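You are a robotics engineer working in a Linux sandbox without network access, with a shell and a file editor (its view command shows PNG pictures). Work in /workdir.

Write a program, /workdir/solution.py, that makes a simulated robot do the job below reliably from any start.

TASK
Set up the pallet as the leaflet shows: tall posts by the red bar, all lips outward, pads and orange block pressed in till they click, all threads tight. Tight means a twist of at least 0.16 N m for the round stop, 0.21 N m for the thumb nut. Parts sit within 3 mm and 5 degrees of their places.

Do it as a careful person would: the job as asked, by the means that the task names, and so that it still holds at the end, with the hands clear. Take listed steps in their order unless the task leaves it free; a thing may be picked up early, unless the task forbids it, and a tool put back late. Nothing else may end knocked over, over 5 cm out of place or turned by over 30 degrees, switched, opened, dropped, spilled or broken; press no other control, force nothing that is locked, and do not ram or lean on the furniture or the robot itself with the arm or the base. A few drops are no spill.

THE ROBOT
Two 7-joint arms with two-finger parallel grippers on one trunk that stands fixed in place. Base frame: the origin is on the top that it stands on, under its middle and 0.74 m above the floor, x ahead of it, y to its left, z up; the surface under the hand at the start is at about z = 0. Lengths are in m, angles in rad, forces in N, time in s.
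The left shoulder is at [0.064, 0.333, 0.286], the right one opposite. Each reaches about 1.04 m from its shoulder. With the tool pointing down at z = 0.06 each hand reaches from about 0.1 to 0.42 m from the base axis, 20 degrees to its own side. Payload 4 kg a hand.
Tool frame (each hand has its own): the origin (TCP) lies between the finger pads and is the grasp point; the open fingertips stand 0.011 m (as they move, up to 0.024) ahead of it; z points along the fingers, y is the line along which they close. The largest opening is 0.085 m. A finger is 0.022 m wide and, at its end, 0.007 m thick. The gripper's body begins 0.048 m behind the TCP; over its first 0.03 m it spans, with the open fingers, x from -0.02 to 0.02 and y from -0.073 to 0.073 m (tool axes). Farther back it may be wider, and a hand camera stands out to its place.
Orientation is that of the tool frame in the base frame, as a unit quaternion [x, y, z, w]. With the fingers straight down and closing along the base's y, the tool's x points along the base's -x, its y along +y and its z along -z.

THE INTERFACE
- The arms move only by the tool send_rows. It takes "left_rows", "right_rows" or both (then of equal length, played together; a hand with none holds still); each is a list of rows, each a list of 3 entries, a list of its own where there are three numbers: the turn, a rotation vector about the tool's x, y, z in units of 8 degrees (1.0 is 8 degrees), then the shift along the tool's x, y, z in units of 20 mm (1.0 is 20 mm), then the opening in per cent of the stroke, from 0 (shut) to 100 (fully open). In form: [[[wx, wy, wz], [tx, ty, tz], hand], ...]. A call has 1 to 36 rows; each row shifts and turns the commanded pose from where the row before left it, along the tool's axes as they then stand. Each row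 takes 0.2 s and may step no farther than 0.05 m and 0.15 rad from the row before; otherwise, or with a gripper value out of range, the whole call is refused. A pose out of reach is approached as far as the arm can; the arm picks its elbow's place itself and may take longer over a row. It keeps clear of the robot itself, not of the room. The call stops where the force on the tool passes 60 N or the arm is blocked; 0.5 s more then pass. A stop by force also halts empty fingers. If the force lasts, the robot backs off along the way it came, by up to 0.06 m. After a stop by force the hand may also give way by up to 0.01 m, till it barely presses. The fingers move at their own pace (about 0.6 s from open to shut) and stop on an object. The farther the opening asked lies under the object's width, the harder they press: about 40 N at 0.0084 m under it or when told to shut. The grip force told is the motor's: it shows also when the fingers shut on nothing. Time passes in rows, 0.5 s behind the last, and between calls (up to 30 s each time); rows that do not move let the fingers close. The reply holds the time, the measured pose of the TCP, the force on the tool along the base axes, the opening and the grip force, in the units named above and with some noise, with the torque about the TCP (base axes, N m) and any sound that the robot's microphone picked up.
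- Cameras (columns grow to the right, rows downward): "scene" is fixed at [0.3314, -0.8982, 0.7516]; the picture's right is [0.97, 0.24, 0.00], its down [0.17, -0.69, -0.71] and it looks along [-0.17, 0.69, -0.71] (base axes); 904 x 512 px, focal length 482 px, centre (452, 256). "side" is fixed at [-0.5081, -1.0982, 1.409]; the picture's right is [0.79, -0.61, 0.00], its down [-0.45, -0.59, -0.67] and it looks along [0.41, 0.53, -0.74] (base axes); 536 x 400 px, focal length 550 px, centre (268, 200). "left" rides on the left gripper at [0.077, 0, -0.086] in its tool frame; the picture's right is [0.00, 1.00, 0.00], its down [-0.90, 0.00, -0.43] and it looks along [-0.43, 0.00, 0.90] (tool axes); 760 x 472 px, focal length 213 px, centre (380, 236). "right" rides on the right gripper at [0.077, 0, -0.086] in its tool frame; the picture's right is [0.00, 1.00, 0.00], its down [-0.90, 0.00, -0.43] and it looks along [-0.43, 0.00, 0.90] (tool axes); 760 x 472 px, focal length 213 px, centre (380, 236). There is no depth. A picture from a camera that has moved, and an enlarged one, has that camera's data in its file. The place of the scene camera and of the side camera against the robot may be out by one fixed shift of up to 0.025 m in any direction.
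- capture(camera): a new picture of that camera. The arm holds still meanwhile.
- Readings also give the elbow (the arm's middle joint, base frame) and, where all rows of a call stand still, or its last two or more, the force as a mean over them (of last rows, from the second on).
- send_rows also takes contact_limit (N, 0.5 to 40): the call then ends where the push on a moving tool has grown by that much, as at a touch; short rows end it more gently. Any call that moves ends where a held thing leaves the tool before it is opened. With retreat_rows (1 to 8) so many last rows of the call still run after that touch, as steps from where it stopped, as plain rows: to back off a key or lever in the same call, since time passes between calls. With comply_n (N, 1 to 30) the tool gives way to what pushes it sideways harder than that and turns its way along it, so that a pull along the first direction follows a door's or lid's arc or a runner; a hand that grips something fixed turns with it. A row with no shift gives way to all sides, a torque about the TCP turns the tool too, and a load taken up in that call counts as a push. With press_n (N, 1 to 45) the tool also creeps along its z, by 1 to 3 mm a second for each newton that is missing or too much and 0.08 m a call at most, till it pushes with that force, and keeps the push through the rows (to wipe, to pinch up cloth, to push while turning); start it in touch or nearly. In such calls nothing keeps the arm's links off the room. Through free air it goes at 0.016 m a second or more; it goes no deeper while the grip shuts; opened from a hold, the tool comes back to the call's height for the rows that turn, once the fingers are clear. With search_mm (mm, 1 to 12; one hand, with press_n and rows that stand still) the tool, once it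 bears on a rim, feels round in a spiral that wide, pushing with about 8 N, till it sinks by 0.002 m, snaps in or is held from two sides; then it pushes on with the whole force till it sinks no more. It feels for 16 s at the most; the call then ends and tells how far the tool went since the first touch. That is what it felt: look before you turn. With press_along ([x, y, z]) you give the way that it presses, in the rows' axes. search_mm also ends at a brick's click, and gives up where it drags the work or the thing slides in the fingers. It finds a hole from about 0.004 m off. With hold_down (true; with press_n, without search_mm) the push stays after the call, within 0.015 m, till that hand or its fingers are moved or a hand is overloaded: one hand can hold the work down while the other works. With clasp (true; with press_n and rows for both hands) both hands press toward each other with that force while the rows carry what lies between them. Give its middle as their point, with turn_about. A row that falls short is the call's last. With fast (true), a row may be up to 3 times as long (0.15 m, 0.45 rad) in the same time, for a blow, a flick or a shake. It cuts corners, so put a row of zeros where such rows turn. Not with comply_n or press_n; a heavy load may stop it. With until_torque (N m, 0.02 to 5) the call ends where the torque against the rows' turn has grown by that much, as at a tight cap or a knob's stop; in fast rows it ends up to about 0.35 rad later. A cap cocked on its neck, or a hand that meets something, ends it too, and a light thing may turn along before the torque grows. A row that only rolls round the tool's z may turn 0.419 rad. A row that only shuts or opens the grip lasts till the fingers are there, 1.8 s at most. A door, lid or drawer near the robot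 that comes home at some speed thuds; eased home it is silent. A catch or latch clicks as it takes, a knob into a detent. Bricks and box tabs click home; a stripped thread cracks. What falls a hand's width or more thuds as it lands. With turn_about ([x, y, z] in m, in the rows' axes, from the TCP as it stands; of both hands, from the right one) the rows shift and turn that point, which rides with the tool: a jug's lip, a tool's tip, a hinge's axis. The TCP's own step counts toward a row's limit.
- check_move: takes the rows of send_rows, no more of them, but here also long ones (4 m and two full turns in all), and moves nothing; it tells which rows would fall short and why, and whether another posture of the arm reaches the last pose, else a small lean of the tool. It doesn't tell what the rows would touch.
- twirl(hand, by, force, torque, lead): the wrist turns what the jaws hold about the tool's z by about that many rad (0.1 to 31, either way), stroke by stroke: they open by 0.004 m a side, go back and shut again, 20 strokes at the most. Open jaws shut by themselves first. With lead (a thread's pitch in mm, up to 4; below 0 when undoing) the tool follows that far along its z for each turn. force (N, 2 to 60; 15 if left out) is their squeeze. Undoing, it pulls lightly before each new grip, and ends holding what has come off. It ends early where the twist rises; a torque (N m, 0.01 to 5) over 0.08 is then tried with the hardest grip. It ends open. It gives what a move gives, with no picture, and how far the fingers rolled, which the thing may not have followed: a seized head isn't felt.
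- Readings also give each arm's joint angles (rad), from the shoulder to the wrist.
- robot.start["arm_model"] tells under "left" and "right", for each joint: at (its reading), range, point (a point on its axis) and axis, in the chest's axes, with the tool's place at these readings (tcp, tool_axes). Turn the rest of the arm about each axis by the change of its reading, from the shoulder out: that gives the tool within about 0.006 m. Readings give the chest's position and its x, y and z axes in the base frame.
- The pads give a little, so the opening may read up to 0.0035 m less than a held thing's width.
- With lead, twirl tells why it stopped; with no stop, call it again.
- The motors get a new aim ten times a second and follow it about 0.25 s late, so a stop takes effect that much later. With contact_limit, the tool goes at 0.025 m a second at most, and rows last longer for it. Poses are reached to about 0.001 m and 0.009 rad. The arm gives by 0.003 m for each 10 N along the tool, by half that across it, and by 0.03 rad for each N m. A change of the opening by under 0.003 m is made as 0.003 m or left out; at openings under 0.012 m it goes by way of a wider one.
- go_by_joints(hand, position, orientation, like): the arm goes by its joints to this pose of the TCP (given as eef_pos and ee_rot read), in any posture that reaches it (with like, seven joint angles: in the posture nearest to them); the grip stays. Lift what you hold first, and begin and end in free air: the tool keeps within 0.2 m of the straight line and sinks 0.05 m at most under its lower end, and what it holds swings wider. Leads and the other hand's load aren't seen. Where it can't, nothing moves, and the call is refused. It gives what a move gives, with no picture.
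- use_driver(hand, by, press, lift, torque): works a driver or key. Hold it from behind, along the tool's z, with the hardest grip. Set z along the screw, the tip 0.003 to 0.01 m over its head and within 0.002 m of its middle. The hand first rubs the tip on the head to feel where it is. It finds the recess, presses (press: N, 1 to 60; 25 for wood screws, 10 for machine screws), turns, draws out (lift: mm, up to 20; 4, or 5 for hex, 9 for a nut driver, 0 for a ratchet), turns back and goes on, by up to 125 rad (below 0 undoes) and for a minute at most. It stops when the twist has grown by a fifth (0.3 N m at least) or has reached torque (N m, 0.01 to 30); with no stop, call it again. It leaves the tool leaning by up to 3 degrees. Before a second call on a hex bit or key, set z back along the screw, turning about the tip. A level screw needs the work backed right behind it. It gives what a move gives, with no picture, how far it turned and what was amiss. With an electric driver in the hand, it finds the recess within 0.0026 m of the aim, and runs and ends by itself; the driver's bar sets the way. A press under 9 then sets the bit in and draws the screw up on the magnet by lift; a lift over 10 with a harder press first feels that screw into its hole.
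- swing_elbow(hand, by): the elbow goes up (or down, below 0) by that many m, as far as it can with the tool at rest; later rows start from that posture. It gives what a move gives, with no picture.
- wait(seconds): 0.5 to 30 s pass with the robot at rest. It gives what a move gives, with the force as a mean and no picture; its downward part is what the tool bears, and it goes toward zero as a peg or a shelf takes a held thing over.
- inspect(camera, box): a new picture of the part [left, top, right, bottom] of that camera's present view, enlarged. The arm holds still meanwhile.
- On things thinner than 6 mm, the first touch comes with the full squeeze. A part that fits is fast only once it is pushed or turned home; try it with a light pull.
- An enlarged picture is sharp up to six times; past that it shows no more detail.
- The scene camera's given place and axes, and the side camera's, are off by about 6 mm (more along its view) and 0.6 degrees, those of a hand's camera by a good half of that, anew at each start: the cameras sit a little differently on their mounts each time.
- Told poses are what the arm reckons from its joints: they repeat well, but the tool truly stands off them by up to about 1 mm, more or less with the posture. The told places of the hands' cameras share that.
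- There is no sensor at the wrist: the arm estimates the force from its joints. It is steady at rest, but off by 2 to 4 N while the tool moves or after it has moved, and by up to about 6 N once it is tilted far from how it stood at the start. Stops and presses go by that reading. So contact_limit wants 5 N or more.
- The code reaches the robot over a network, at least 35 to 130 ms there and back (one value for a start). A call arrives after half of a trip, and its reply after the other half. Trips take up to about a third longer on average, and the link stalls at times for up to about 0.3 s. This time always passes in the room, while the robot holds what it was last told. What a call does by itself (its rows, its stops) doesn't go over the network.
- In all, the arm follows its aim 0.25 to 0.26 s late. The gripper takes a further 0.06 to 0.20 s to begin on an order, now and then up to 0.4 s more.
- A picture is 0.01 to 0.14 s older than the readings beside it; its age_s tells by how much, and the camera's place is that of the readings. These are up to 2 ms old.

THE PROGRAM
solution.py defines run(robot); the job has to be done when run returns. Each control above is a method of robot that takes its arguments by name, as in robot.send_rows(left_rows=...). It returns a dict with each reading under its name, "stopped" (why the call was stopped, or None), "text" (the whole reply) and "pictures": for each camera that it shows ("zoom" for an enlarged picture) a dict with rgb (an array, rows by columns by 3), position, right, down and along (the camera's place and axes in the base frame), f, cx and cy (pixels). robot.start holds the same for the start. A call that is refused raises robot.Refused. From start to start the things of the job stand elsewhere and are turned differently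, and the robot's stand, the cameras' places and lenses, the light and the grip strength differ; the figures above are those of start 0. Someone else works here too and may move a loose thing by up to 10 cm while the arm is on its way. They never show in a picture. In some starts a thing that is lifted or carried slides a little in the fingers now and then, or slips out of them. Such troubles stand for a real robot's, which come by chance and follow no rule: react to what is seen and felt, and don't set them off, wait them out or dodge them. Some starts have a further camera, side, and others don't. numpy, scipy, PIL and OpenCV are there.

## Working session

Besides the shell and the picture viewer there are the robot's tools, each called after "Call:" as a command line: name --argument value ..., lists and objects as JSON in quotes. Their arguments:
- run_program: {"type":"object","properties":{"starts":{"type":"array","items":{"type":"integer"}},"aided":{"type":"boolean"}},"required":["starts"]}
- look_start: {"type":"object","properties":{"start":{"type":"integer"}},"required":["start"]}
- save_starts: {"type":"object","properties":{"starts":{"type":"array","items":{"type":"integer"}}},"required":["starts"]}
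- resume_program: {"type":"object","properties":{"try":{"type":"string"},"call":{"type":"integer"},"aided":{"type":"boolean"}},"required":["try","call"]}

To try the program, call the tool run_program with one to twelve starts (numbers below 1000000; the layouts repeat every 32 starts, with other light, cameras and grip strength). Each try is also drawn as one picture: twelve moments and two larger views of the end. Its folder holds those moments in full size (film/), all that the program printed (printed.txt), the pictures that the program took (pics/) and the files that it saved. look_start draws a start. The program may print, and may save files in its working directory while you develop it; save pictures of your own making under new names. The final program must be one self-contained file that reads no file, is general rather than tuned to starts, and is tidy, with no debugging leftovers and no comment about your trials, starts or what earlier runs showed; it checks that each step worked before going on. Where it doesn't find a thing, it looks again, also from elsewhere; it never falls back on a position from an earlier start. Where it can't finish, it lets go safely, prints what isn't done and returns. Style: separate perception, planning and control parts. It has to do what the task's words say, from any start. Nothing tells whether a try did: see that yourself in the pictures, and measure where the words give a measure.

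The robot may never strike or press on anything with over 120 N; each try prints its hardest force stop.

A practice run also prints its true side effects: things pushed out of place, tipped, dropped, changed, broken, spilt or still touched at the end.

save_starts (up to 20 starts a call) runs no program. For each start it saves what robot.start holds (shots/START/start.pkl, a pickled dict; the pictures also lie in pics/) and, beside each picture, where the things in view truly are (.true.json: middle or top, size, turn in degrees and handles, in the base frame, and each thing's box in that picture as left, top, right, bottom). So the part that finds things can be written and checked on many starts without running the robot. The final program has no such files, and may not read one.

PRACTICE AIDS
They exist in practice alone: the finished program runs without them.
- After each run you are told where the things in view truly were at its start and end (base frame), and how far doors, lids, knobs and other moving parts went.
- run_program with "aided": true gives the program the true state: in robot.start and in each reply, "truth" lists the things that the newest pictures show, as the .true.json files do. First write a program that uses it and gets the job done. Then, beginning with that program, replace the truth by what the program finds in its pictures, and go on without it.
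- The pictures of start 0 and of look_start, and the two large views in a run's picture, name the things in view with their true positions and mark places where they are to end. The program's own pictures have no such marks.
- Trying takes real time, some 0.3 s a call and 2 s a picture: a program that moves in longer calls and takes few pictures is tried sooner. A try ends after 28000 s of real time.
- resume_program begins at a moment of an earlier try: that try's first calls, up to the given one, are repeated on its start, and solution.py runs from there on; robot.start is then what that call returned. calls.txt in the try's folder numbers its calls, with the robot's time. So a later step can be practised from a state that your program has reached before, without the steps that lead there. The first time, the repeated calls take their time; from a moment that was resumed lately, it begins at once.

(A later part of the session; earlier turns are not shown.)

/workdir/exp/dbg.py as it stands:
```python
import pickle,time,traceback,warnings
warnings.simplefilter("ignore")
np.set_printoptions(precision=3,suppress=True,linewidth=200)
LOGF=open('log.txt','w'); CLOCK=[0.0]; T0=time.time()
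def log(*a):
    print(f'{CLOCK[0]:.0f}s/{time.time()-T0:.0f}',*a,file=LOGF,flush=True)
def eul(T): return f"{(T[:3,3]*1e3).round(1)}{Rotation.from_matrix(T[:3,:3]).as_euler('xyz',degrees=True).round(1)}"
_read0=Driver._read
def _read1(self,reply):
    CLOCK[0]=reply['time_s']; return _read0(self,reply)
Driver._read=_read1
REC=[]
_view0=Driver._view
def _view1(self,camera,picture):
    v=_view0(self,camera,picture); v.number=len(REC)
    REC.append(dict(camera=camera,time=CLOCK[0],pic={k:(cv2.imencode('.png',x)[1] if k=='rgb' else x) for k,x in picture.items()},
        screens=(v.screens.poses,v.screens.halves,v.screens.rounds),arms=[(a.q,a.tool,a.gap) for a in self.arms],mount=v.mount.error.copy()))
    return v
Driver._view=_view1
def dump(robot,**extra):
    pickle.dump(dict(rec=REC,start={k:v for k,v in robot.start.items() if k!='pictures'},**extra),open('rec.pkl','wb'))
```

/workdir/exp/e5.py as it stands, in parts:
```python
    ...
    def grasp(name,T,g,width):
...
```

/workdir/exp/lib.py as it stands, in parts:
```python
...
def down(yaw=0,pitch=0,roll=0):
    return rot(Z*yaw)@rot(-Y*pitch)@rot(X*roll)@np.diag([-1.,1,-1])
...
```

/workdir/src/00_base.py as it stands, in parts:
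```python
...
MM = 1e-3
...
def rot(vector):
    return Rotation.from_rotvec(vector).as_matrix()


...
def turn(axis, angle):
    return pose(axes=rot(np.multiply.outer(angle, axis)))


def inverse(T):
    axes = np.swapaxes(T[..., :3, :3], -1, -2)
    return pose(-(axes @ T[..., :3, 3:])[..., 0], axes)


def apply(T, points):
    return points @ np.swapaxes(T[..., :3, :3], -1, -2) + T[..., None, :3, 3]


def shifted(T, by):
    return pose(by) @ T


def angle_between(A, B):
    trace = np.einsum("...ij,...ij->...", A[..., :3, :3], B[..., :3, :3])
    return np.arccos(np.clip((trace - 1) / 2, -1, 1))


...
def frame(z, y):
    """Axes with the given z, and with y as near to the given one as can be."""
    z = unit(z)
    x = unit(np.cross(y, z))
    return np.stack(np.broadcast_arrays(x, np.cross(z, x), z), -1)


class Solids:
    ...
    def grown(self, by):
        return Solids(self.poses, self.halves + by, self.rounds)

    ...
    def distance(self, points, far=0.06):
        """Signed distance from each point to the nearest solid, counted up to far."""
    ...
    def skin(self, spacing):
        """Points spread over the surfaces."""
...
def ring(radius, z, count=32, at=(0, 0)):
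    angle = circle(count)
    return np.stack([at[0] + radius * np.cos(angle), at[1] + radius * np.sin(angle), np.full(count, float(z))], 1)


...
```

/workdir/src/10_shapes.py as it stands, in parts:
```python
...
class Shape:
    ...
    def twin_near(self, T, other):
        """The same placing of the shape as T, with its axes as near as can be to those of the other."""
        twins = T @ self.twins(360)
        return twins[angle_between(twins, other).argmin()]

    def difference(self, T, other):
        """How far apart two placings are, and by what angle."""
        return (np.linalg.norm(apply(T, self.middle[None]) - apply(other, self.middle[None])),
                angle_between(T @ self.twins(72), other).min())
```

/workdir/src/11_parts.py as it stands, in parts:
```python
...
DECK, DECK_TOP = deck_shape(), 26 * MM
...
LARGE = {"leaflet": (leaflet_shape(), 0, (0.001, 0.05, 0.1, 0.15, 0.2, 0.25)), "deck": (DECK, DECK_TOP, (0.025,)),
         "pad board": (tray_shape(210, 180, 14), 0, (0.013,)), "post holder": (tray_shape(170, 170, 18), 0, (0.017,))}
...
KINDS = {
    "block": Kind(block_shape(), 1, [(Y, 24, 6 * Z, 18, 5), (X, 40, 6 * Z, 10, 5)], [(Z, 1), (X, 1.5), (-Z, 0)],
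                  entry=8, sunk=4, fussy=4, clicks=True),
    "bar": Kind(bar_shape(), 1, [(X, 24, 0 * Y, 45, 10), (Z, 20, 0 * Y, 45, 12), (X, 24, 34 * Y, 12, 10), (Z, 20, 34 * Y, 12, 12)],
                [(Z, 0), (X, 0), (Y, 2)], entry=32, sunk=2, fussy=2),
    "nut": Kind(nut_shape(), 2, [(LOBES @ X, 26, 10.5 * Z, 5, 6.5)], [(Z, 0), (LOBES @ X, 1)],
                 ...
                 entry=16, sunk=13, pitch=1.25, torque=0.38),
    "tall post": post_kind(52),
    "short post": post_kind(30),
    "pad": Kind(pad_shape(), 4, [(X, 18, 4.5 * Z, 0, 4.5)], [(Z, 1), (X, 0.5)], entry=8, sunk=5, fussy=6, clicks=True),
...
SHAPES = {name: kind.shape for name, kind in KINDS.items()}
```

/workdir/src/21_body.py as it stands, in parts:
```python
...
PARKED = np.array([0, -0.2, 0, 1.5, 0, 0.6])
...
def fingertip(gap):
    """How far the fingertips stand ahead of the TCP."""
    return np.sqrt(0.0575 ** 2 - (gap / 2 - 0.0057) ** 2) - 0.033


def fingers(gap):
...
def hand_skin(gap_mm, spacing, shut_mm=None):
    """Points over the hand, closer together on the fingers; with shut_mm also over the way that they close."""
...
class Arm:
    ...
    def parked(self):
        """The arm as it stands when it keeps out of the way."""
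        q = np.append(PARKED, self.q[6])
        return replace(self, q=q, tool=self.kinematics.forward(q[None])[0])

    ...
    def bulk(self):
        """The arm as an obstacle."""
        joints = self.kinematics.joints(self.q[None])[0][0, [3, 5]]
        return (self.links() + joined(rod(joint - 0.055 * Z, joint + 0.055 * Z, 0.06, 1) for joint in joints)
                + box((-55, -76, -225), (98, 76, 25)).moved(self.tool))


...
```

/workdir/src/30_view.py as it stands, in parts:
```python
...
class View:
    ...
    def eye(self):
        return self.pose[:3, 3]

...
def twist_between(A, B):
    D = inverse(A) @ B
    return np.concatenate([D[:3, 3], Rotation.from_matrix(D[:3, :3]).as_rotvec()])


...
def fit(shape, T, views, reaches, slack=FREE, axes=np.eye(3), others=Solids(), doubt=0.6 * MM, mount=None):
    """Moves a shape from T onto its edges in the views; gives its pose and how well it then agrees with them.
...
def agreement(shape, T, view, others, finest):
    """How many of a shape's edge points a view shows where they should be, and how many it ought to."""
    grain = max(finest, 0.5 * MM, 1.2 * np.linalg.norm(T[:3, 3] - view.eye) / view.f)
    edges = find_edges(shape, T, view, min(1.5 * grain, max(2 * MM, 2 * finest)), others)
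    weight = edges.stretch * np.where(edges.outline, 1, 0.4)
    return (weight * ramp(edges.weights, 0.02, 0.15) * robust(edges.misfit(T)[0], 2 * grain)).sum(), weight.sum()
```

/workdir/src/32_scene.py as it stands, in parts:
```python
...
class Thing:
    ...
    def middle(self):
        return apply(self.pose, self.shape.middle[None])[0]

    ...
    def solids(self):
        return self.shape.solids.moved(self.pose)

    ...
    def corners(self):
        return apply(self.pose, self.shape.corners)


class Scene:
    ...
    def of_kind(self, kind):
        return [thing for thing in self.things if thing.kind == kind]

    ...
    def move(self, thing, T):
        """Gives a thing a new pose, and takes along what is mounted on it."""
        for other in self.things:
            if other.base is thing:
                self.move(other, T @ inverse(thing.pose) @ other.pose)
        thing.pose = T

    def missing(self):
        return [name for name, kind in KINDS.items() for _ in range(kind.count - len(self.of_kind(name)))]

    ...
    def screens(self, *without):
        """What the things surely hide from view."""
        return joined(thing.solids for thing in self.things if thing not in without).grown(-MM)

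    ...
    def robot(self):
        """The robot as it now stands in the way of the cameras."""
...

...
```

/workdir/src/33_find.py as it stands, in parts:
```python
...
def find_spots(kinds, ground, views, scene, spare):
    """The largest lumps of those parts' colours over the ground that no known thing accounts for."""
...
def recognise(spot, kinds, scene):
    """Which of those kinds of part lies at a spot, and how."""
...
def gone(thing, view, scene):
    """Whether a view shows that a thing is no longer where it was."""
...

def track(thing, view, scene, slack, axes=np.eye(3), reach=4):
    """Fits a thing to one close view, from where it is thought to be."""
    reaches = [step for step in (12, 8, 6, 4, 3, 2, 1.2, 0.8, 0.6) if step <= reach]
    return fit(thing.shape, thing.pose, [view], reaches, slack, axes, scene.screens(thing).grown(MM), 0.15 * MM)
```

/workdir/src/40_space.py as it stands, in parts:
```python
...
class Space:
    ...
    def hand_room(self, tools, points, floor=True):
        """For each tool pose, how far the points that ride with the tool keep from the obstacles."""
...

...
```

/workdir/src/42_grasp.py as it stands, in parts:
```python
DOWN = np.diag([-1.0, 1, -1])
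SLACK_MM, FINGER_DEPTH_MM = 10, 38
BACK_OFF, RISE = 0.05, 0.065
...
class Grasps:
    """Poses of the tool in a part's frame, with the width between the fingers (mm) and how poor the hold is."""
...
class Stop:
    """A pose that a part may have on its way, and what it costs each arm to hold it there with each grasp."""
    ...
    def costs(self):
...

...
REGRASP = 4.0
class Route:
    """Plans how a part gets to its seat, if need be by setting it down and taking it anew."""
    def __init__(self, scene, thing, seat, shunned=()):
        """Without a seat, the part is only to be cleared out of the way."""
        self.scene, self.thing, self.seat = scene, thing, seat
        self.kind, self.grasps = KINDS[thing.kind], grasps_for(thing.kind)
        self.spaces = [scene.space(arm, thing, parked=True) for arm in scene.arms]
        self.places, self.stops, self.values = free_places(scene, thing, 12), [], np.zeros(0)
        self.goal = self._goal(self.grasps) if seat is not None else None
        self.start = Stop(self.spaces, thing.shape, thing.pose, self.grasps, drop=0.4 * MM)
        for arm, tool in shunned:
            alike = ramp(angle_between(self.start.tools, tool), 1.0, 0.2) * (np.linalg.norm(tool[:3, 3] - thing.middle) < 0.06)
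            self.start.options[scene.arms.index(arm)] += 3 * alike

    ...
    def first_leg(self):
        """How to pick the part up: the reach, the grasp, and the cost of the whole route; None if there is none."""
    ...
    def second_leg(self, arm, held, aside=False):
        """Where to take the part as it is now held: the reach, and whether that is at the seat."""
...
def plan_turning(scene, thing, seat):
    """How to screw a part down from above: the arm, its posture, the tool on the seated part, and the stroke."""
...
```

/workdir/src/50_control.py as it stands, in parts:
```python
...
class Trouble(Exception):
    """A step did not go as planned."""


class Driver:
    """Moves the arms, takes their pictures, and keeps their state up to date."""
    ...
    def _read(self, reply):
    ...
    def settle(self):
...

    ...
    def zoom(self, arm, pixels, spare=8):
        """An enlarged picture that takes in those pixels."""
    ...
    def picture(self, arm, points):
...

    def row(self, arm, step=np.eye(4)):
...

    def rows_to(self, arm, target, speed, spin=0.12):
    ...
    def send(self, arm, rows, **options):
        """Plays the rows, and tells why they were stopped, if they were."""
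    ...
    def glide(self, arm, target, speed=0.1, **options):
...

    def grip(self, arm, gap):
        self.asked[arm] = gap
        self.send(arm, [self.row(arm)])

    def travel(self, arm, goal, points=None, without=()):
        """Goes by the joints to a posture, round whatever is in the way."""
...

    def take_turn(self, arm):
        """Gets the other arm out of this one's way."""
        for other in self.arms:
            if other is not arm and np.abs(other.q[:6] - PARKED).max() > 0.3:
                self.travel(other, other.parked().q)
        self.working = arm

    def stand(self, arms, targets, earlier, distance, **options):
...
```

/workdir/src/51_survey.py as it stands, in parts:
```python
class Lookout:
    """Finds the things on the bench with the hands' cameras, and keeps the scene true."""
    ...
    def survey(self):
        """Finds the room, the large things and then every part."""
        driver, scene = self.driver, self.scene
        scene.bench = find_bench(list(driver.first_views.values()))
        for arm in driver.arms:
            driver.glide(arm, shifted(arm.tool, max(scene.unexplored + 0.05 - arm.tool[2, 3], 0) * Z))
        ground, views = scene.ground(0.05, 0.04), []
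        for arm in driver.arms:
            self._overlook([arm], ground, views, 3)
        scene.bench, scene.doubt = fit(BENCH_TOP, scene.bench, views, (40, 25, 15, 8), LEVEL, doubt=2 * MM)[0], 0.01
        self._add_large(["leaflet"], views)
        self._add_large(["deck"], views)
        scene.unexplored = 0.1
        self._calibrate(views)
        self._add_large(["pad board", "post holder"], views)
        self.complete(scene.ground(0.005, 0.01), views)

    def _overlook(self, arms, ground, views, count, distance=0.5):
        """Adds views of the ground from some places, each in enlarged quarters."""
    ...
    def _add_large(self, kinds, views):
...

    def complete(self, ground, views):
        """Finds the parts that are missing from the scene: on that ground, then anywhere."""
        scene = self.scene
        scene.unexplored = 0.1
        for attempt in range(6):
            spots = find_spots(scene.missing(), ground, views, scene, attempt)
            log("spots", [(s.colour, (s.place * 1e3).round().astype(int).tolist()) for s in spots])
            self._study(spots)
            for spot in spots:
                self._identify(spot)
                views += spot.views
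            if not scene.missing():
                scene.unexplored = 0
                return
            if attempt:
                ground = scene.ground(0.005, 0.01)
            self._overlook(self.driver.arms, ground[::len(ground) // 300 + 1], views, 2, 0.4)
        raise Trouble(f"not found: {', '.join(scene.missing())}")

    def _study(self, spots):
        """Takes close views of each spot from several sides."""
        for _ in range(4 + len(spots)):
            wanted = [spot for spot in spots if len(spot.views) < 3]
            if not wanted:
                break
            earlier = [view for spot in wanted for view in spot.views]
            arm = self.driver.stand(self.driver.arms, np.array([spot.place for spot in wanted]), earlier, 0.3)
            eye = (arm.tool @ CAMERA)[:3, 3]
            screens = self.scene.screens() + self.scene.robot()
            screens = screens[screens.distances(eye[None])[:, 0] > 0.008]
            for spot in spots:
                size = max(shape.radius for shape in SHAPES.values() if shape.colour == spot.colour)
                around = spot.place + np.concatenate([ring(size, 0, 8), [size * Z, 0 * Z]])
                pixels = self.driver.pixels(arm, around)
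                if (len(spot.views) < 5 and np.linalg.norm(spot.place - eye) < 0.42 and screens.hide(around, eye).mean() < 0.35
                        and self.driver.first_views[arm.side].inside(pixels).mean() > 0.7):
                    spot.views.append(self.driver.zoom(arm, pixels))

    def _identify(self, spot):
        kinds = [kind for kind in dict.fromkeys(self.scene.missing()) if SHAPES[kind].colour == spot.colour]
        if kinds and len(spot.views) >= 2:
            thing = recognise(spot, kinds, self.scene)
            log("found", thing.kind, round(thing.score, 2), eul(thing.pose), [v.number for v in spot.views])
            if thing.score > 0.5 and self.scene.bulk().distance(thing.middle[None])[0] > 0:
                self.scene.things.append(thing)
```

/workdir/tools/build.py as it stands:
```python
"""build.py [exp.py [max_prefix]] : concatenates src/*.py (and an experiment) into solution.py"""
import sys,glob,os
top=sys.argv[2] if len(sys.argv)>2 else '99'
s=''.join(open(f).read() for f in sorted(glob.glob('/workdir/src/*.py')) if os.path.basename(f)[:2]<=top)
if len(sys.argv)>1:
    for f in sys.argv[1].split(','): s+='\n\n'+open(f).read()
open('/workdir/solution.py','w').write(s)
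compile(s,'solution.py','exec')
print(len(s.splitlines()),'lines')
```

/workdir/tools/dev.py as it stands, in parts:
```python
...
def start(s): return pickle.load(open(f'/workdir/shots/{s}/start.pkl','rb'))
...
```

```bash
cd /workdir && python3 - <<'E'
s=open('src/51_survey.py').read()
a=s.index('    def complete(self')
b=s.index('    def _study')
s=s[:a]+'''    def _complete(self, ground, views):
        """Finds the parts that are missing from the scene: on that ground, then anywhere."""
        scene = self.scene
        for attempt in range(7):
            spots = find_spots(scene.missing(), ground, views, scene, attempt)
            log("spots", [(s.colour, (s.place * 1e3).round().astype(int).tolist()) for s in spots])
            self._study(spots)
            views += [view for spot in spots for view in spot.views]
            self._identify([spot for spot in spots if len(spot.views) >= 2], max(0.78 - 0.06 * attempt, 0.58))
            if not scene.missing():
                scene.unexplored = 0
                return
            if attempt:
                ground = scene.ground(0.005, 0.01)
            self._overlook(self.driver.arms, ground[::len(ground) // 300 + 1], views, 2, 0.4)
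        raise Trouble(f"not found: {', '.join(scene.missing())}")

'''+s[b:]
s=s.replace("self.complete(","self._complete(")
a=s.index('    def _identify')
s=s[:a]+'''    def _identify(self, spots, least):
        """Adds the parts that lie at the spots to the scene, the surest first."""
        scene, found = self.scene, []
        for spot in spots:
            kinds = [kind for kind in dict.fromkeys(scene.missing()) if SHAPES[kind].colour == spot.colour]
            found.append(recognise(spot, kinds, scene))
            log("found", found[-1].kind, round(found[-1].score, 2), eul(found[-1].pose), [v.number for v in spot.views])
        for thing in sorted(found, key=by_score, reverse=True):
            if thing.score > least and thing.kind in scene.missing() and scene.bulk().distance(thing.middle[None])[0] > 0:
                scene.things.append(thing)

    def review(self, place):
        """Looks over the surroundings of a place, and finds again whatever has left its own."""
        driver, scene = self.driver, self.scene
        for arm in driver.arms:
            driver.park(arm)
        scene.unexplored = 0.1
        ground, views = scene.around(place, 0.22), []
        self._overlook(driver.arms, ground[::len(ground) // 200 + 1], views, 2, 0.38)
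        for thing in [thing for thing in scene.things if thing.kind in LARGE]:
            if moved_large(thing, views, scene):
                self._find_again(thing, views)
        for thing in [thing for thing in scene.things if thing.kind in KINDS and not thing.base]:
            if sum(gone(thing, view, scene) for view in views) > 0:
                log("gone", thing.kind)
                scene.things.remove(thing)
        self._complete(ground, views)

    def _find_again(self, thing, views):
        """Finds a large thing that has been moved, with what is mounted on it."""
        scene = self.scene
        load = [thing] + [other for other in scene.things if thing is scene.deck and other.base]
        scene.things[:] = [other for other in scene.things if other not in load]
        try:
            self._add_large([thing.kind], views)
            T = scene.things.pop().pose
        finally:
            scene.things += load
        scene.move(thing, T)

    def confirm(self, arm, thing):
        """From close by, checks that nothing has been moved, and finds a part's pose exactly."""
        driver, scene = self.driver, self.scene
        whole = driver.zoom(arm, np.array([(0, 0), driver.first_views[arm.side].size]))
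        missed = [other for other in scene.things if other.kind in KINDS and not other.base and gone(other, whole, scene)]
        if missed:
            self.lose(missed[0])
        view = driver.picture(arm, thing.corners)
        T, score = track(thing, view, scene, RESTING)
        log("confirm", thing.kind, round(score, 2), view.number, (twist_between(thing.pose, T) * 1e3).round(1))
        if score < 0.6:
            self.lose(thing)
        thing.pose = T

    def lose(self, thing):
        if thing.kind in KINDS:
            self.scene.things.remove(thing)
        raise Trouble(f"the {thing.kind} is not where it was", thing.middle)

    def locate(self, base, view):
        """The pose of the deck or of a post on it as that view shows it; the scene follows."""
        scene, deck = self.scene, self.scene.deck
        T, score = max((track(deck, view, scene, STANDING, reach=reach) for reach in (2, 6)), key=lambda found: found[1])
        log("locate deck", round(score, 2), view.number, (twist_between(deck.pose, T) * 1e3).round(1))
        if score < 0.5:
            self.lose(deck)
        scene.move(deck, T)
        seen = T
        if base is not deck:
            seen, score = track(base, view, scene, MOUNTED, reach=2)
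            log("locate post", round(score, 2), (twist_between(base.pose, seen) * 1e3).round(1))
        scene.move(deck, pose((*T[:2, 3], DECK_TOP), frame(Z, T[:3, 1])))
        return seen
'''
open('src/51_survey.py','w').write(s)

s=open('src/33_find.py').read()
a=s.index('def track(')
s=s[:a]+'''def moved_large(thing, views, scene):
    """Whether the views show that a large thing is no longer where it was."""
    shown, total = np.sum([agreement(thing.shape, thing.pose, view, scene.screens(thing), 2.5 * MM) for view in views], 0)
    log("large?", thing.kind, round(shown), round(total))
    return total > 60 and shown < 0.3 * total


# How far things may be from where they are thought to be, along and about the axes.
RESTING = (3 * MM, 3 * MM, 0.4 * MM, 0.02, 0.02, 0.1)
STANDING = (3 * MM, 3 * MM, 0.7 * MM, 0.003, 0.003, 0.02)
MOUNTED = (0.6 * MM, 0.6 * MM, 0.15 * MM, 0.003, 0.003, 0.01)
HELD = (MM, MM, 0.3 * MM, 0.015, 0.04, 0.03)
SLID = (5 * MM, MM, 5 * MM, 0.03, 0.4, 0.03)


'''+s[a:]
open('src/33_find.py','w').write(s)

s=open('src/50_control.py').read()
s=s.replace('''    """A step did not go as planned."""
''','''    """A step did not go as planned; place is where things may no longer be as the scene has them."""

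    def __init__(self, what, place=None):
        super().__init__(what)
        self.place = place
''')
s=s.replace('''    def grip(self, arm, gap):''','''    def aim(self, arm, target):
        """Takes up the last bit of the way to a pose."""
        for _ in range(2):
            if np.linalg.norm((target - arm.tool)[:3, 3]) > 0.3 * MM or angle_between(arm.tool, target) > 0.006:
                self.glide(arm, target, 0.03)

    def press(self, arm, force, rows=8, **options):
        """Presses straight down."""
        return self.send(arm, [self.row(arm)] * rows, press_n=force, press_along=(-arm.tool[2, :3]).tolist(), **options)

    def twirl(self, arm, **options):
        stopped = self._read(self.robot.twirl(hand=arm.side, **options))
        self.asked[arm] = arm.gap
        return stopped

    def grip(self, arm, gap):''')
s=s.replace('''    def take_turn(self, arm):
        """Gets the other arm out of this one's way."""
        for other in self.arms:
            if other is not arm and np.abs(other.q[:6] - PARKED).max() > 0.3:
                self.travel(other, other.parked().q)
        self.working = arm
''','''    def park(self, arm):
        """Takes an arm up and out of the way."""
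        if np.abs(arm.q[:6] - PARKED).max() > 0.3:
            space, up = self.scene.space(arm), shifted(arm.tool, np.array([0, 0.03, 0.06])[:, None] * Z)
            room = space.hand_room(up, hand_skin(round(arm.gap / MM), 0.012))
            if arm.tool[2, 3] < 0.13 and len(space.glide(arm.q, up)) == 3 and room.min() >= min(room[0], 0.01):
                self.glide(arm, up[-1])
            self.travel(arm, arm.parked().q)

    def take_turn(self, arm):
        for other in self.arms:
            if other is not arm:
                self.park(other)
        self.working = arm
''')
open('src/50_control.py','w').write(s)

s=open('src/42_grasp.py').read()
s+='''

def plan_push(scene, thing):
    """How to press on a part's top with the shut fingers."""
    top = thing.shape.corners[:, 2].max()
    poses = [pose((offset * MM, 0, top)) @ turn(Y, lean) @ pose(fingertip(0) * Z, DOWN)
             for offset in (0, 4, -4) for lean in (0, 0.25, -0.25)]
    pushes = Grasps(np.array(poses), np.zeros(len(poses), int), np.zeros(len(poses)))
    stop = Stop([scene.space(arm, thing, parked=True) for arm in scene.arms], thing.shape, thing.pose, pushes)
    while np.isfinite(stop.costs.min()):
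        reach = stop.reach(*np.unravel_index(stop.costs.argmin(), stop.costs.shape))
        if reach:
            return reach
    return None
'''
open('src/42_grasp.py','w').write(s)
E
cat > src/52_handle.py <<'E'


@dataclass
class Load:
    """A part in a hand; grasp holds the tool's pose in the part's frame as it was last seen."""
    arm: Arm
    thing: Thing
    grasp: Grasps

    @property
    def width(self):
        return self.grasp.widths[0] * MM

    @property
    def pose(self):
        return self.arm.tool @ inverse(self.grasp.poses[0])

    def tool_for(self, T):
        return T @ self.grasp.poses[0]


class Handler:
    """The hands' skills: each checks that it worked, and raises Trouble if it did not."""

    def __init__(self, driver, lookout):
        self.driver, self.lookout, self.scene = driver, lookout, driver.scene
        self.load = None

    def pick(self, thing, reach, grasp):
        driver, arm, width, planned = self.driver, reach.arm, grasp.widths[0] * MM, thing.pose
        driver.take_turn(arm)
        driver.grip(arm, width + SLACK_MM * MM)
        driver.travel(arm, reach.drawn_back)
        self.lookout.confirm(arm, thing)
        away, turned = thing.shape.difference(thing.pose, planned)
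        if away > 3 * MM or turned > 0.12:
            raise Trouble(f"the {thing.kind} has shifted")
        tool = thing.pose @ inverse(planned) @ reach.tool
        driver.glide(arm, tool @ pose(-0.035 * Z), 0.05)
        stopped = driver.glide(arm, tool, 0.025, contact_limit=9)
        log("descent", stopped, (twist_between(tool, arm.tool) * 1e3).round(1), arm.force)
        if np.linalg.norm((tool - arm.tool)[:3, 3]) > 2.5 * MM:
            self._withdraw(arm)
            self.lookout.lose(thing)
        if not stopped:
            driver.aim(arm, tool)
        held = inverse(thing.pose) @ arm.tool
        driver.grip(arm, 0)
        log("gripped", thing.kind, round(arm.gap * 1e3, 1), arm.force)
        self.load = Load(arm, thing, replace(grasp, poses=held[None]))
        if abs(arm.gap + MM - width) > 3.5 * MM:
            self.let_go()
            self.lookout.lose(thing)
        thing.base = None
        driver.glide(arm, shifted(arm.tool, 0.016 * Z), 0.03)
        self._still_held(driver.glide(arm, shifted(tool, RISE * Z)))
        self._look_at_load()

    def _withdraw(self, arm):
        self.driver.glide(arm, arm.tool @ pose(-BACK_OFF * Z), 0.06)

    def let_go(self):
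        load, self.load = self.load, None
        load.thing.pose = load.pose
        self.driver.grip(load.arm, load.arm.gap + 0.5 * SLACK_MM * MM)
        self.driver.grip(load.arm, load.width + SLACK_MM * MM)
        self._withdraw(load.arm)

    def _still_held(self, stopped=None):
        load = self.load
        load.thing.pose = load.pose
        if stopped:
            log("stopped", stopped, load.arm.gap)
            self.driver.settle()
        if load.arm.gap < load.width - 6 * MM:
            self.load = None
            self.lookout.lose(load.thing)

    def _look_at_load(self, *also):
        """Finds how the part now sits in the fingers; gives the picture, which also takes in the given points."""
        load, thing = self.load, self.load.thing
        self.driver.settle()
        self._still_held()
        view = self.driver.picture(load.arm, np.concatenate([thing.corners, *also]))
        T, score = in_hand(thing, load.arm.tool, view, self.scene)
        log("in hand", round(score, 2), view.number, (twist_between(inverse(load.arm.tool) @ thing.pose @ pose(axes=(inverse(thing.pose) @ load.arm.tool)[:3, :3]), inverse(load.arm.tool) @ T @ pose(axes=(inverse(thing.pose) @ load.arm.tool)[:3, :3])) * 1e3).round(1), round(load.arm.gap * 1e3, 1))
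        thing.pose, thing.score = T, score
        load.grasp = replace(load.grasp, poses=(inverse(T) @ load.arm.tool)[None])
        return view

    def _carry(self, posture):
        load = self.load
        part = apply(inverse(load.grasp.poses[0]), load.thing.shape.solids.skin(0.008))
        try:
            self.driver.travel(load.arm, posture, np.concatenate([hand_skin(int(load.grasp.widths[0]), 0.012), part]), [load.thing])
        finally:
            self._still_held()

    def _bring(self, reach):
        """Carries the part to over where the reach sets it; gives that pose, or None if it has slid meanwhile."""
        load = self.load
        before = load.grasp.poses[0]
        self._carry(reach.raised)
        self._look_at_load()
        away, turned = load.thing.shape.difference(inverse(before), inverse(load.grasp.poses[0]))
        return reach.tool @ inverse(before) if away < 1.5 * MM and turned < 0.08 else None

    def put_down(self, reach):
        """Sets the part on the bench; tells whether it did."""
        driver, arm, thing = self.driver, reach.arm, self.load.thing
        T = self._bring(reach)
        if T is None:
            return False
        tool = self.load.tool_for(T)
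        driver.glide(arm, shifted(tool, 0.012 * Z))
        self._still_held(driver.glide(arm, tool, 0.012, contact_limit=6))
        log("put", (twist_between(tool, arm.tool) * 1e3).round(1), arm.force)
        self.let_go()
        thing.pose = shifted(thing.pose, -thing.corners[:, 2].min() * Z)
        self.lookout.confirm(arm, thing)
        return True

    def insert(self, reach, base, seat):
        """Puts the part into its seat on the base and lets go; tells whether it did."""
        driver, arm, load, thing = self.driver, reach.arm, self.load, self.load.thing
        kind, before = KINDS[thing.kind], base.pose
        T = self._bring(reach)
        if T is None:
            return False
        seat = thing.shape.twin_near(seat, inverse(before) @ T)
        around = apply(seat, ring(0.075, 0, 8)) * (1, 1, 0) - (base.pose[2, 3] - DECK_TOP) * Z
        goal = self.lookout.locate(base, driver.picture(arm, apply(base.pose, around))) @ seat
        for attempt in range(3):
            hover = (kind.entry + 5) * MM * Z
            self._still_held(driver.glide(arm, shifted(load.tool_for(goal), hover), 0.06))
            view = self._look_at_load(apply(base.pose, around))
            goal = self.lookout.locate(base, view) @ seat
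            driver.aim(arm, shifted(load.tool_for(goal), hover - 2.5 * MM * Z))
            driver.heard = ""
            if self._lower(goal, kind):
                self.let_go()
                return True
        self._still_held(driver.glide(arm, shifted(arm.tool, 0.04 * Z)))
        raise Trouble(f"the {thing.kind} does not go in")

    def _lower(self, goal, kind):
        """Presses the part down, feeling for the hole if need be; tells whether it went in."""
        driver, arm, load = self.driver, self.load.arm, self.load
        bias = float(np.clip(arm.force[2], -4, 6))

        def press(force, **options):
            for _ in range(6):
                z = arm.tool[2, 3]
                stopped = driver.press(arm, force + bias, **options)
                self._still_held(stopped)
                log("press", force, options, "off", ((load.pose - goal)[:3, 3] * 1e3).round(1), arm.force, driver.heard, stopped)
                if z - arm.tool[2, 3] < 0.5 * MM or arm.force[2] > 0.8 * force + bias or options:
                    break
            return (load.pose - goal)[2, 3] < (kind.sunk + 1) * MM

        if not (press(7) or press(9, search_mm=4)):
            return False
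        for force in (20, 30) if kind.clicks else ():
            if not driver.heard:
                press(force)
        return True

    def push_home(self, thing):
        """Presses a part in with the shut fingers."""
        driver, reach = self.driver, plan_push(self.scene, thing)
        if reach is None:
            raise Trouble(f"the {thing.kind} cannot be pressed")
        arm = reach.arm
        driver.take_turn(arm)
        driver.grip(arm, 0)
        driver.travel(arm, reach.raised)
        driver.glide(arm, shifted(reach.tool, 0.008 * Z), 0.06)
        for force in (8, 22, 35):
            if not driver.heard:
                driver.press(arm, force, 10)
                log("push", force, ((arm.tool - reach.tool)[:3, 3] * 1e3).round(1), arm.force, driver.heard)
        self._withdraw(arm)

    def height_over(self, arm, thing, base, seat):
        """How far a part stands over its seat, if it is on it at all; the scene follows."""
        around = apply(base.pose @ seat, ring(0.075, 0, 8)) * (1, 1, 0) + DECK_TOP * Z
        view = self.driver.picture(arm, np.concatenate([around, thing.corners]))
        goal = self.lookout.locate(base, view) @ seat
        T, score = on_seat(thing, goal, view, self.scene)
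        log("on seat", thing.kind, round(score, 2), view.number, (twist_between(goal, T) * 1e3).round(1))
        if score < 0.5:
            self.lookout.lose(thing)
        height = (T - goal)[2, 3]
        thing.pose = base.pose @ shifted(seat, max(height, 0) * Z)
        return height, goal

    def screw(self, thing, base, seat):
        """Turns a part down its stud till it is tight; gives the arm that did."""
        driver, kind = self.driver, KINDS[thing.kind]
        plan = plan_turning(self.scene, thing, base.pose @ seat)
        if plan is None:
            raise Trouble(f"the {thing.kind} cannot be turned")
        arm, posture, tool, stroke = plan
        grip = inverse(base.pose @ seat) @ tool
        driver.take_turn(arm)
        driver.grip(arm, (kind.pinches[0][1] + 16) * MM)
        driver.travel(arm, posture)
        height, goal = self.height_over(arm, thing, base, seat)
        tool, tight = goal @ grip, 0
        driver.glide(arm, shifted(tool, 0.04 * Z))
        driver.glide(arm, shifted(tool, height * Z), 0.025, contact_limit=9)
        driver.aim(arm, shifted(tool, height * Z))
        for _ in range(int(2 * np.pi * (kind.entry + 3) / kind.pitch / stroke) + 2):
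            stopped = driver.twirl(arm, by=stroke, force=18, torque=kind.torque, lead=kind.pitch)
            height = max((arm.tool - tool)[2, 3], 0)
            log("twirl", stopped, ((arm.tool - tool)[:3, 3] * 1e3).round(1), round(angle_between(arm.tool, tool), 2), round(arm.gap * 1e3, 1), driver.heard)
            tight = tight + 1 if "rose to the torque" in str(stopped) else 0
            if tight == 2:
                break
            driver.send(arm, driver.rows_to(arm, shifted(tool, height * Z), 0.05, 0.14))
        self._withdraw(arm)
        if tight < 2:
            raise Trouble(f"the {thing.kind} does not get tight")
        return arm
E
cat >> src/33_find.py <<'E'


def in_hand(thing, tool, view, scene):
    """The pose of a held part: near to where it was in the fingers, unless it has clearly slid."""
    axes = tool[:3, :3]
    firm = track(thing, view, scene, HELD, axes, 2)
    if firm[1] > 0.8:
        return firm
    starts = [shifted(tool @ turn(Y, angle) @ inverse(tool) @ thing.pose, -drop * Z)
              for angle in (0, 0.25, -0.25) for drop in (0, 0.006)]
    slid = max((track(replace(thing, pose=T), view, scene, SLID, axes, 4, thing) for T in starts), key=lambda found: found[1])
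    log("  firm", round(firm[1], 2), "slid", round(slid[1], 2))
    return slid if slid[1] > firm[1] + 0.12 else firm


def on_seat(thing, seat, view, scene):
    """The pose of a part that stands on or over its seat."""
    kind = KINDS[thing.kind]
    slack = (0.25 * MM, 0.25 * MM, 4 * MM, 0.01, 0.01, 0.3 if kind.pitch else 0.02)
    seat = thing.shape.twin_near(seat, thing.pose)
    starts = [shifted(seat @ turn(Z, angle), height * MM * Z) for height in range(0, kind.sunk + 4, 3)
              for angle in ((0, np.pi / 8) if thing.shape.folds == 8 else (0,))]
    return max((track(replace(thing, pose=T), view, scene, slack, reach=2, instead=thing) for T in starts),
               key=lambda found: found[1])
E
python3 - <<'E'
s=open('/workdir/src/33_find.py').read()
s=s.replace("def track(thing, view, scene, slack, axes=np.eye(3), reach=4):","def track(thing, view, scene, slack, axes=np.eye(3), reach=4, start=None):")
s=s.replace('"""Fits a thing to one close view, from where it is thought to be."""','"""Fits a thing to one close view, from where it is thought to be or from the given start."""')
s=s.replace("    return fit(thing.shape, thing.pose, [view], reaches, slack, axes, scene.screens(thing).grown(MM), 0.15 * MM)",
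"    return fit(thing.shape, thing.pose if start is None else start, [view], reaches, slack, axes,\n               scene.screens(thing).grown(0.8 * MM), 0.15 * MM)")
s=s.replace("track(replace(thing, pose=T), view, scene, SLID, axes, 4, thing)","track(thing, view, scene, SLID, axes, 4, T)")
s=s.replace("track(replace(thing, pose=T), view, scene, slack, reach=2, instead=thing) for T in starts),\n               key","track(thing, view, scene, slack, reach=2, start=T) for T in starts), key")
open('/workdir/src/33_find.py','w').write(s)
E
cat > src/53_job.py <<'E'


# The leaflet's steps: the kind of part and its seat on the deck (mm, and the turn that puts a lip outward).
DECK_STEPS = [("block", (-8, 0, 0), 0), ("bar", (-128, 0, 10), 0), ("nut", (-128, 28, 20), 0), ("nut", (-128, -28, 20), 0),
              ("stop", (112, 0, 0), 0), ("tall post", (-68, 56, 0), 0), ("tall post", (-68, -56, 0), np.pi),
              ("short post", (52, 56, 0), 0), ("short post", (52, -56, 0), np.pi)]
PAD_SEATS = {"tall post": pose((0, -3 * MM, 52 * MM)), "short post": pose((0, -3 * MM, 30 * MM))}


class Job:
    """Works through the leaflet's steps, and sets right what goes wrong on the way."""

    def __init__(self, robot):
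        self.driver = Driver(robot)
        self.scene, self.lookout = self.driver.scene, Lookout(self.driver)
        self.handler = Handler(self.driver, self.lookout)
        self.todo = [kind for kind, _, _ in DECK_STEPS] + ["pad"] * KINDS["pad"].count

    def do(self):
        self.lookout.survey()
        for kind, place, angle in DECK_STEPS:
            self._step(kind, self.scene.deck, pose(np.array(place) * MM, rot(angle * Z)))
        for post in [thing for kind in PAD_SEATS for thing in self.scene.of_kind(kind)]:
            self._step("pad", post, PAD_SEATS[post.kind])

    def _step(self, kind, base, seat):
        shunned, unsure = [], None
        log("=====", kind)
        for _ in range(16):
            try:
                if unsure is not None:
                    self.lookout.review(unsure)
                    unsure = None
                thing = self._seated(kind, base, seat) or self._move(kind, base, seat, shunned)
                if thing:
                    self._fasten(thing, base, seat)
                    self.todo.remove(kind)
                    return
            except Trouble as trouble:
                log("TROUBLE", kind, trouble)
                unsure = unsure if trouble.place is None else trouble.place
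                self._unload()
        raise Trouble(f"the {kind} could not be mounted")

    def _seated(self, kind, base, seat):
        """The part that already stands on that seat, if one does."""
        for thing in self.scene.of_kind(kind):
            away, turned = thing.shape.difference(thing.pose, base.pose @ seat)
            if not thing.base and away < (KINDS[kind].sunk + 2) * MM and turned < 0.15:
                return thing
        return None

    def _move(self, kind, base, seat, shunned):
        """Picks a part up and takes it one leg of its route; gives it if it is then on the seat."""
        route, (reach, grasp, _) = next_leg(self.scene, kind, base.pose @ seat, shunned)
        shunned.append((reach.arm, reach.tool))
        self.handler.pick(route.thing, reach, grasp)
        for _ in range(4):
            load = self.handler.load
            reach, is_seat = route.second_leg(load.arm, load.grasp)
            if reach is None:
                break
            if self.handler.insert(reach, base, seat) if is_seat else self.handler.put_down(reach):
                return load.thing if is_seat else None
        raise Trouble(f"the {kind} cannot be set down as it is held")

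    def _fasten(self, thing, base, seat):
        handler, kind, arm = self.handler, KINDS[thing.kind], self.driver.working
        height, _ = handler.height_over(arm, thing, base, seat)
        if kind.pitch:
            height, _ = handler.height_over(handler.screw(thing, base, seat), thing, base, seat)
        elif kind.clicks and not self.driver.heard or height > 1.2 * MM:
            handler.push_home(thing)
            height, _ = handler.height_over(self.driver.working, thing, base, seat)
        if height > 1.2 * MM:
            raise Trouble(f"the {thing.kind} is not home")
        thing.pose, thing.base = base.pose @ thing.shape.twin_near(seat, inverse(base.pose) @ thing.pose), base

    def _unload(self):
        """Sets down whatever is still held."""
        for _ in range(4):
            load = self.handler.load
            if load is None:
                return
            reach, _ = Route(self.scene, load.thing, None).second_leg(load.arm, load.grasp, aside=True)
            if reach is None:
                break
            self.handler.put_down(reach)

    def clear(self):
        """Lets go, and takes both hands away."""
        self._unload()
        for arm in self.driver.arms:
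            self.driver.park(arm)


def run(robot):
    job = Job(robot)
    for work in (job.do, job.clear):
        try:
            work()
        except (Trouble, robot.Refused) as trouble:
            print(f"Stopped: {trouble}.")
    print(f"Not done: {', '.join(job.todo)}." if job.todo else "The pallet is set up.")
E
cat >> src/42_grasp.py <<'E'


def next_leg(scene, kind, seat, shunned):
    """The route of the loose part of that kind that is easiest to mount, or of one that is in the way, and its first leg."""
    loose = [thing for thing in scene.things if thing.kind in KINDS and not thing.base]
    wanted = [thing for thing in loose if thing.kind == kind]
    legs = []
    for thing in wanted:
        route = Route(scene, thing, seat, shunned)
        legs.append((route, route.first_leg()))
        if legs[-1][1] and legs[-1][1][2] < 0.7 * REGRASP:
            break
    legs = [(route, leg) for route, leg in legs if leg]
    if legs:
        return min(legs, key=lambda item: item[1][2])
    places = np.array([thing.middle for thing in wanted] + [seat[:3, 3]])
    for thing in sorted(loose, key=lambda thing: np.linalg.norm(places - thing.middle, axis=1).min()):
        route = Route(scene, thing, None, shunned)
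        leg = thing not in wanted and route.first_leg()
        if leg:
            return route, leg
    raise Trouble(f"no way to take the {kind}")
E
cat > exp/full.py <<'E'
_run0=run
JOB=[]
_init0=Job.__init__
def _init1(self,robot): _init0(self,robot); JOB.append(self)
Job.__init__=_init1
def run(robot):
    try: _run0(robot)
    except Exception: log(traceback.format_exc()); print('CRASH')
    finally:
        sc=JOB[0].scene; log('end'); dump(robot,things=[(t.kind,t.pose,t.score) for t in sc.things],bench=sc.bench)
E
python3 tools/build.py exp/dbg.py,exp/full.py
```

```text
2305 lines
```

```bash
cd /workdir && sed -i 's/        self.places, self.stops, self.values = free_places(scene, thing, 12), \[\], np.zeros(0)/        self.places, self.stops, self.values, self.next = free_places(scene, thing, 12), [], np.zeros(0), -1/' src/42_grasp.py && python3 tools/build.py exp/dbg.py,exp/full.py
```

```text
2305 lines
```

Call:
run_program --starts '[1,12]'

```text
start 1: the program ran to its end; ended at 2696 s after 1310 calls; force stops 0; side effects: none; picture: runs/014_start1/film.png
truly, at the start (base frame, m): pallet deck middle [0.25, 0.089, 0.03], turned 6.0 degrees; tall post middle [0.387, 0.444, 0.048], turned -93.0 degrees; tall post middle [0.385, 0.235, 0.042], turned -125.0 degrees; short post middle [0.202, 0.416, 0.031], turned -144.0 degrees; short post middle [0.263, 0.242, 0.031], turned -104.0 degrees; end bar middle [0.355, -0.088, 0.024], turned -96.0 degrees; rest pad middle [0.156, -0.082, 0.009], turned -41.0 degrees; rest pad middle [0.258, -0.126, 0.015], turned -96.0 degrees; rest pad middle [0.137, -0.133, 0.009], turned -61.0 degrees; rest pad middle [0.071, -0.144, 0.009], turned 160.0 degrees; data block middle [0.28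, -0.377, 0.01], turned 70.0 degrees; round stop middle [0.345, -0.14, 0.031], turned 147.0 degrees; thumb nut middle [0.228, -0.349, 0.009], turned -116.0 degrees; thumb nut middle [0.411, -0.322, 0.009], turned 165.0 degrees; leaflet middle [0.587, 0.11, 0.133], turned -91.0 degrees; pad board middle [0.317, -0.157, 0.007], turned -96.0 degrees
truly, at the end (base frame, m): pallet deck middle [0.248, 0.089, 0.03], turned 5.0 degrees; tall post middle [0.185, 0.027, 0.056], turned -175.0 degrees; tall post middle [0.175, 0.138, 0.056], turned 5.0 degrees; short post middle [0.295, 0.15, 0.045], turned 5.0 degrees; short post middle [0.305, 0.037, 0.045], turned -175.0 degrees; end bar middle [0.121, 0.078, 0.036], turned -175.0 degrees; rest pad middle [0.305, 0.04, 0.058], turned 128.0 degrees; rest pad middle [0.175, 0.135, 0.08], turned 153.0 degrees; rest pad middle [0.295, 0.147, 0.058], turned -78.0 degrees; rest pad middle [0.185, 0.03, 0.08], turned 151.0 degrees; data block middle [0.24, 0.088, 0.028], turned 5.0 degrees; round stop middle [0.359, 0.099, 0.056], turned -154.0 degrees; thumb nut middle [0.118, 0.105, 0.054], turned 62.0 degrees; thumb nut middle [0.123, 0.05, 0.054], turned -77.0 degrees; bushes bin middle [0.663, -0.36, 0.363], turned -90.0 degrees
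The pallet is set up.

start 12: the program ran to its end; ended at 1719 s after 871 calls; force stops 0; side effects: none; picture: runs/014_start12/film.png
truly, at the start (base frame, m): pallet deck middle [0.283, 0.106, 0.03], turned -84.0 degrees; tall post middle [0.488, 0.356, 0.042], turned 49.0 degrees; tall post middle [0.441, 0.423, 0.042], turned 92.0 degrees; short post middle [0.324, 0.507, 0.031], turned -18.0 degrees; short post middle [0.231, 0.324, 0.037], turned -86.0 degrees; end bar middle [0.357, -0.126, 0.024], turned -1.0 degrees; rest pad middle [0.094, -0.049, 0.009], turned 108.0 degrees; rest pad middle [0.148, -0.138, 0.009], turned 88.0 degrees; rest pad middle [0.104, -0.213, 0.009], turned 58.0 degrees; rest pad middle [0.374, -0.327, 0.009], turned 153.0 degrees; data block middle [0.338, -0.267, 0.016], turned -93.0 degrees; round stop middle [0.134, -0.227, 0.017], turned -64.0 degrees; thumb nut middle [0.432, -0.296, 0.009], turned -59.0 degrees; thumb nut middle [0.307, -0.37, 0.009], turned 40.0 degrees; bushes bin middle [0.663, -0.36, 0.363], turned -90.0 degrees; leaflet middle [0.548, 0.023, 0.133], turned -104.0 degrees
truly, at the end (base frame, m): pallet deck middle [0.282, 0.106, 0.03], turned -84.0 degrees; tall post middle [0.219, 0.168, 0.056], turned 96.0 degrees; tall post middle [0.331, 0.18, 0.056], turned -84.0 degrees; short post middle [0.343, 0.06, 0.045], turned -84.0 degrees; short post middle [0.232, 0.049, 0.045], turned 95.0 degrees; end bar middle [0.269, 0.234, 0.036], turned 96.0 degrees; rest pad middle [0.34, 0.06, 0.058], turned 117.0 degrees; rest pad middle [0.328, 0.179, 0.08], turned -91.0 degrees; rest pad middle [0.235, 0.049, 0.058], turned -6.0 degrees; rest pad middle [0.222, 0.169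, 0.08], turned -176.0 degrees; data block middle [0.281, 0.114, 0.028], turned -84.0 degrees; round stop middle [0.294, -0.005, 0.056], turned 48.0 degrees; thumb nut middle [0.241, 0.231, 0.054], turned -68.0 degrees; thumb nut middle [0.297, 0.236, 0.054], turned -112.0 degrees; bushes bin middle [0.663, -0.36, 0.363], turned -90.0 degrees; dowels bin middle [0.663, 0.56, 0.363], turned -90.0 degrees
The pallet is set up.
```

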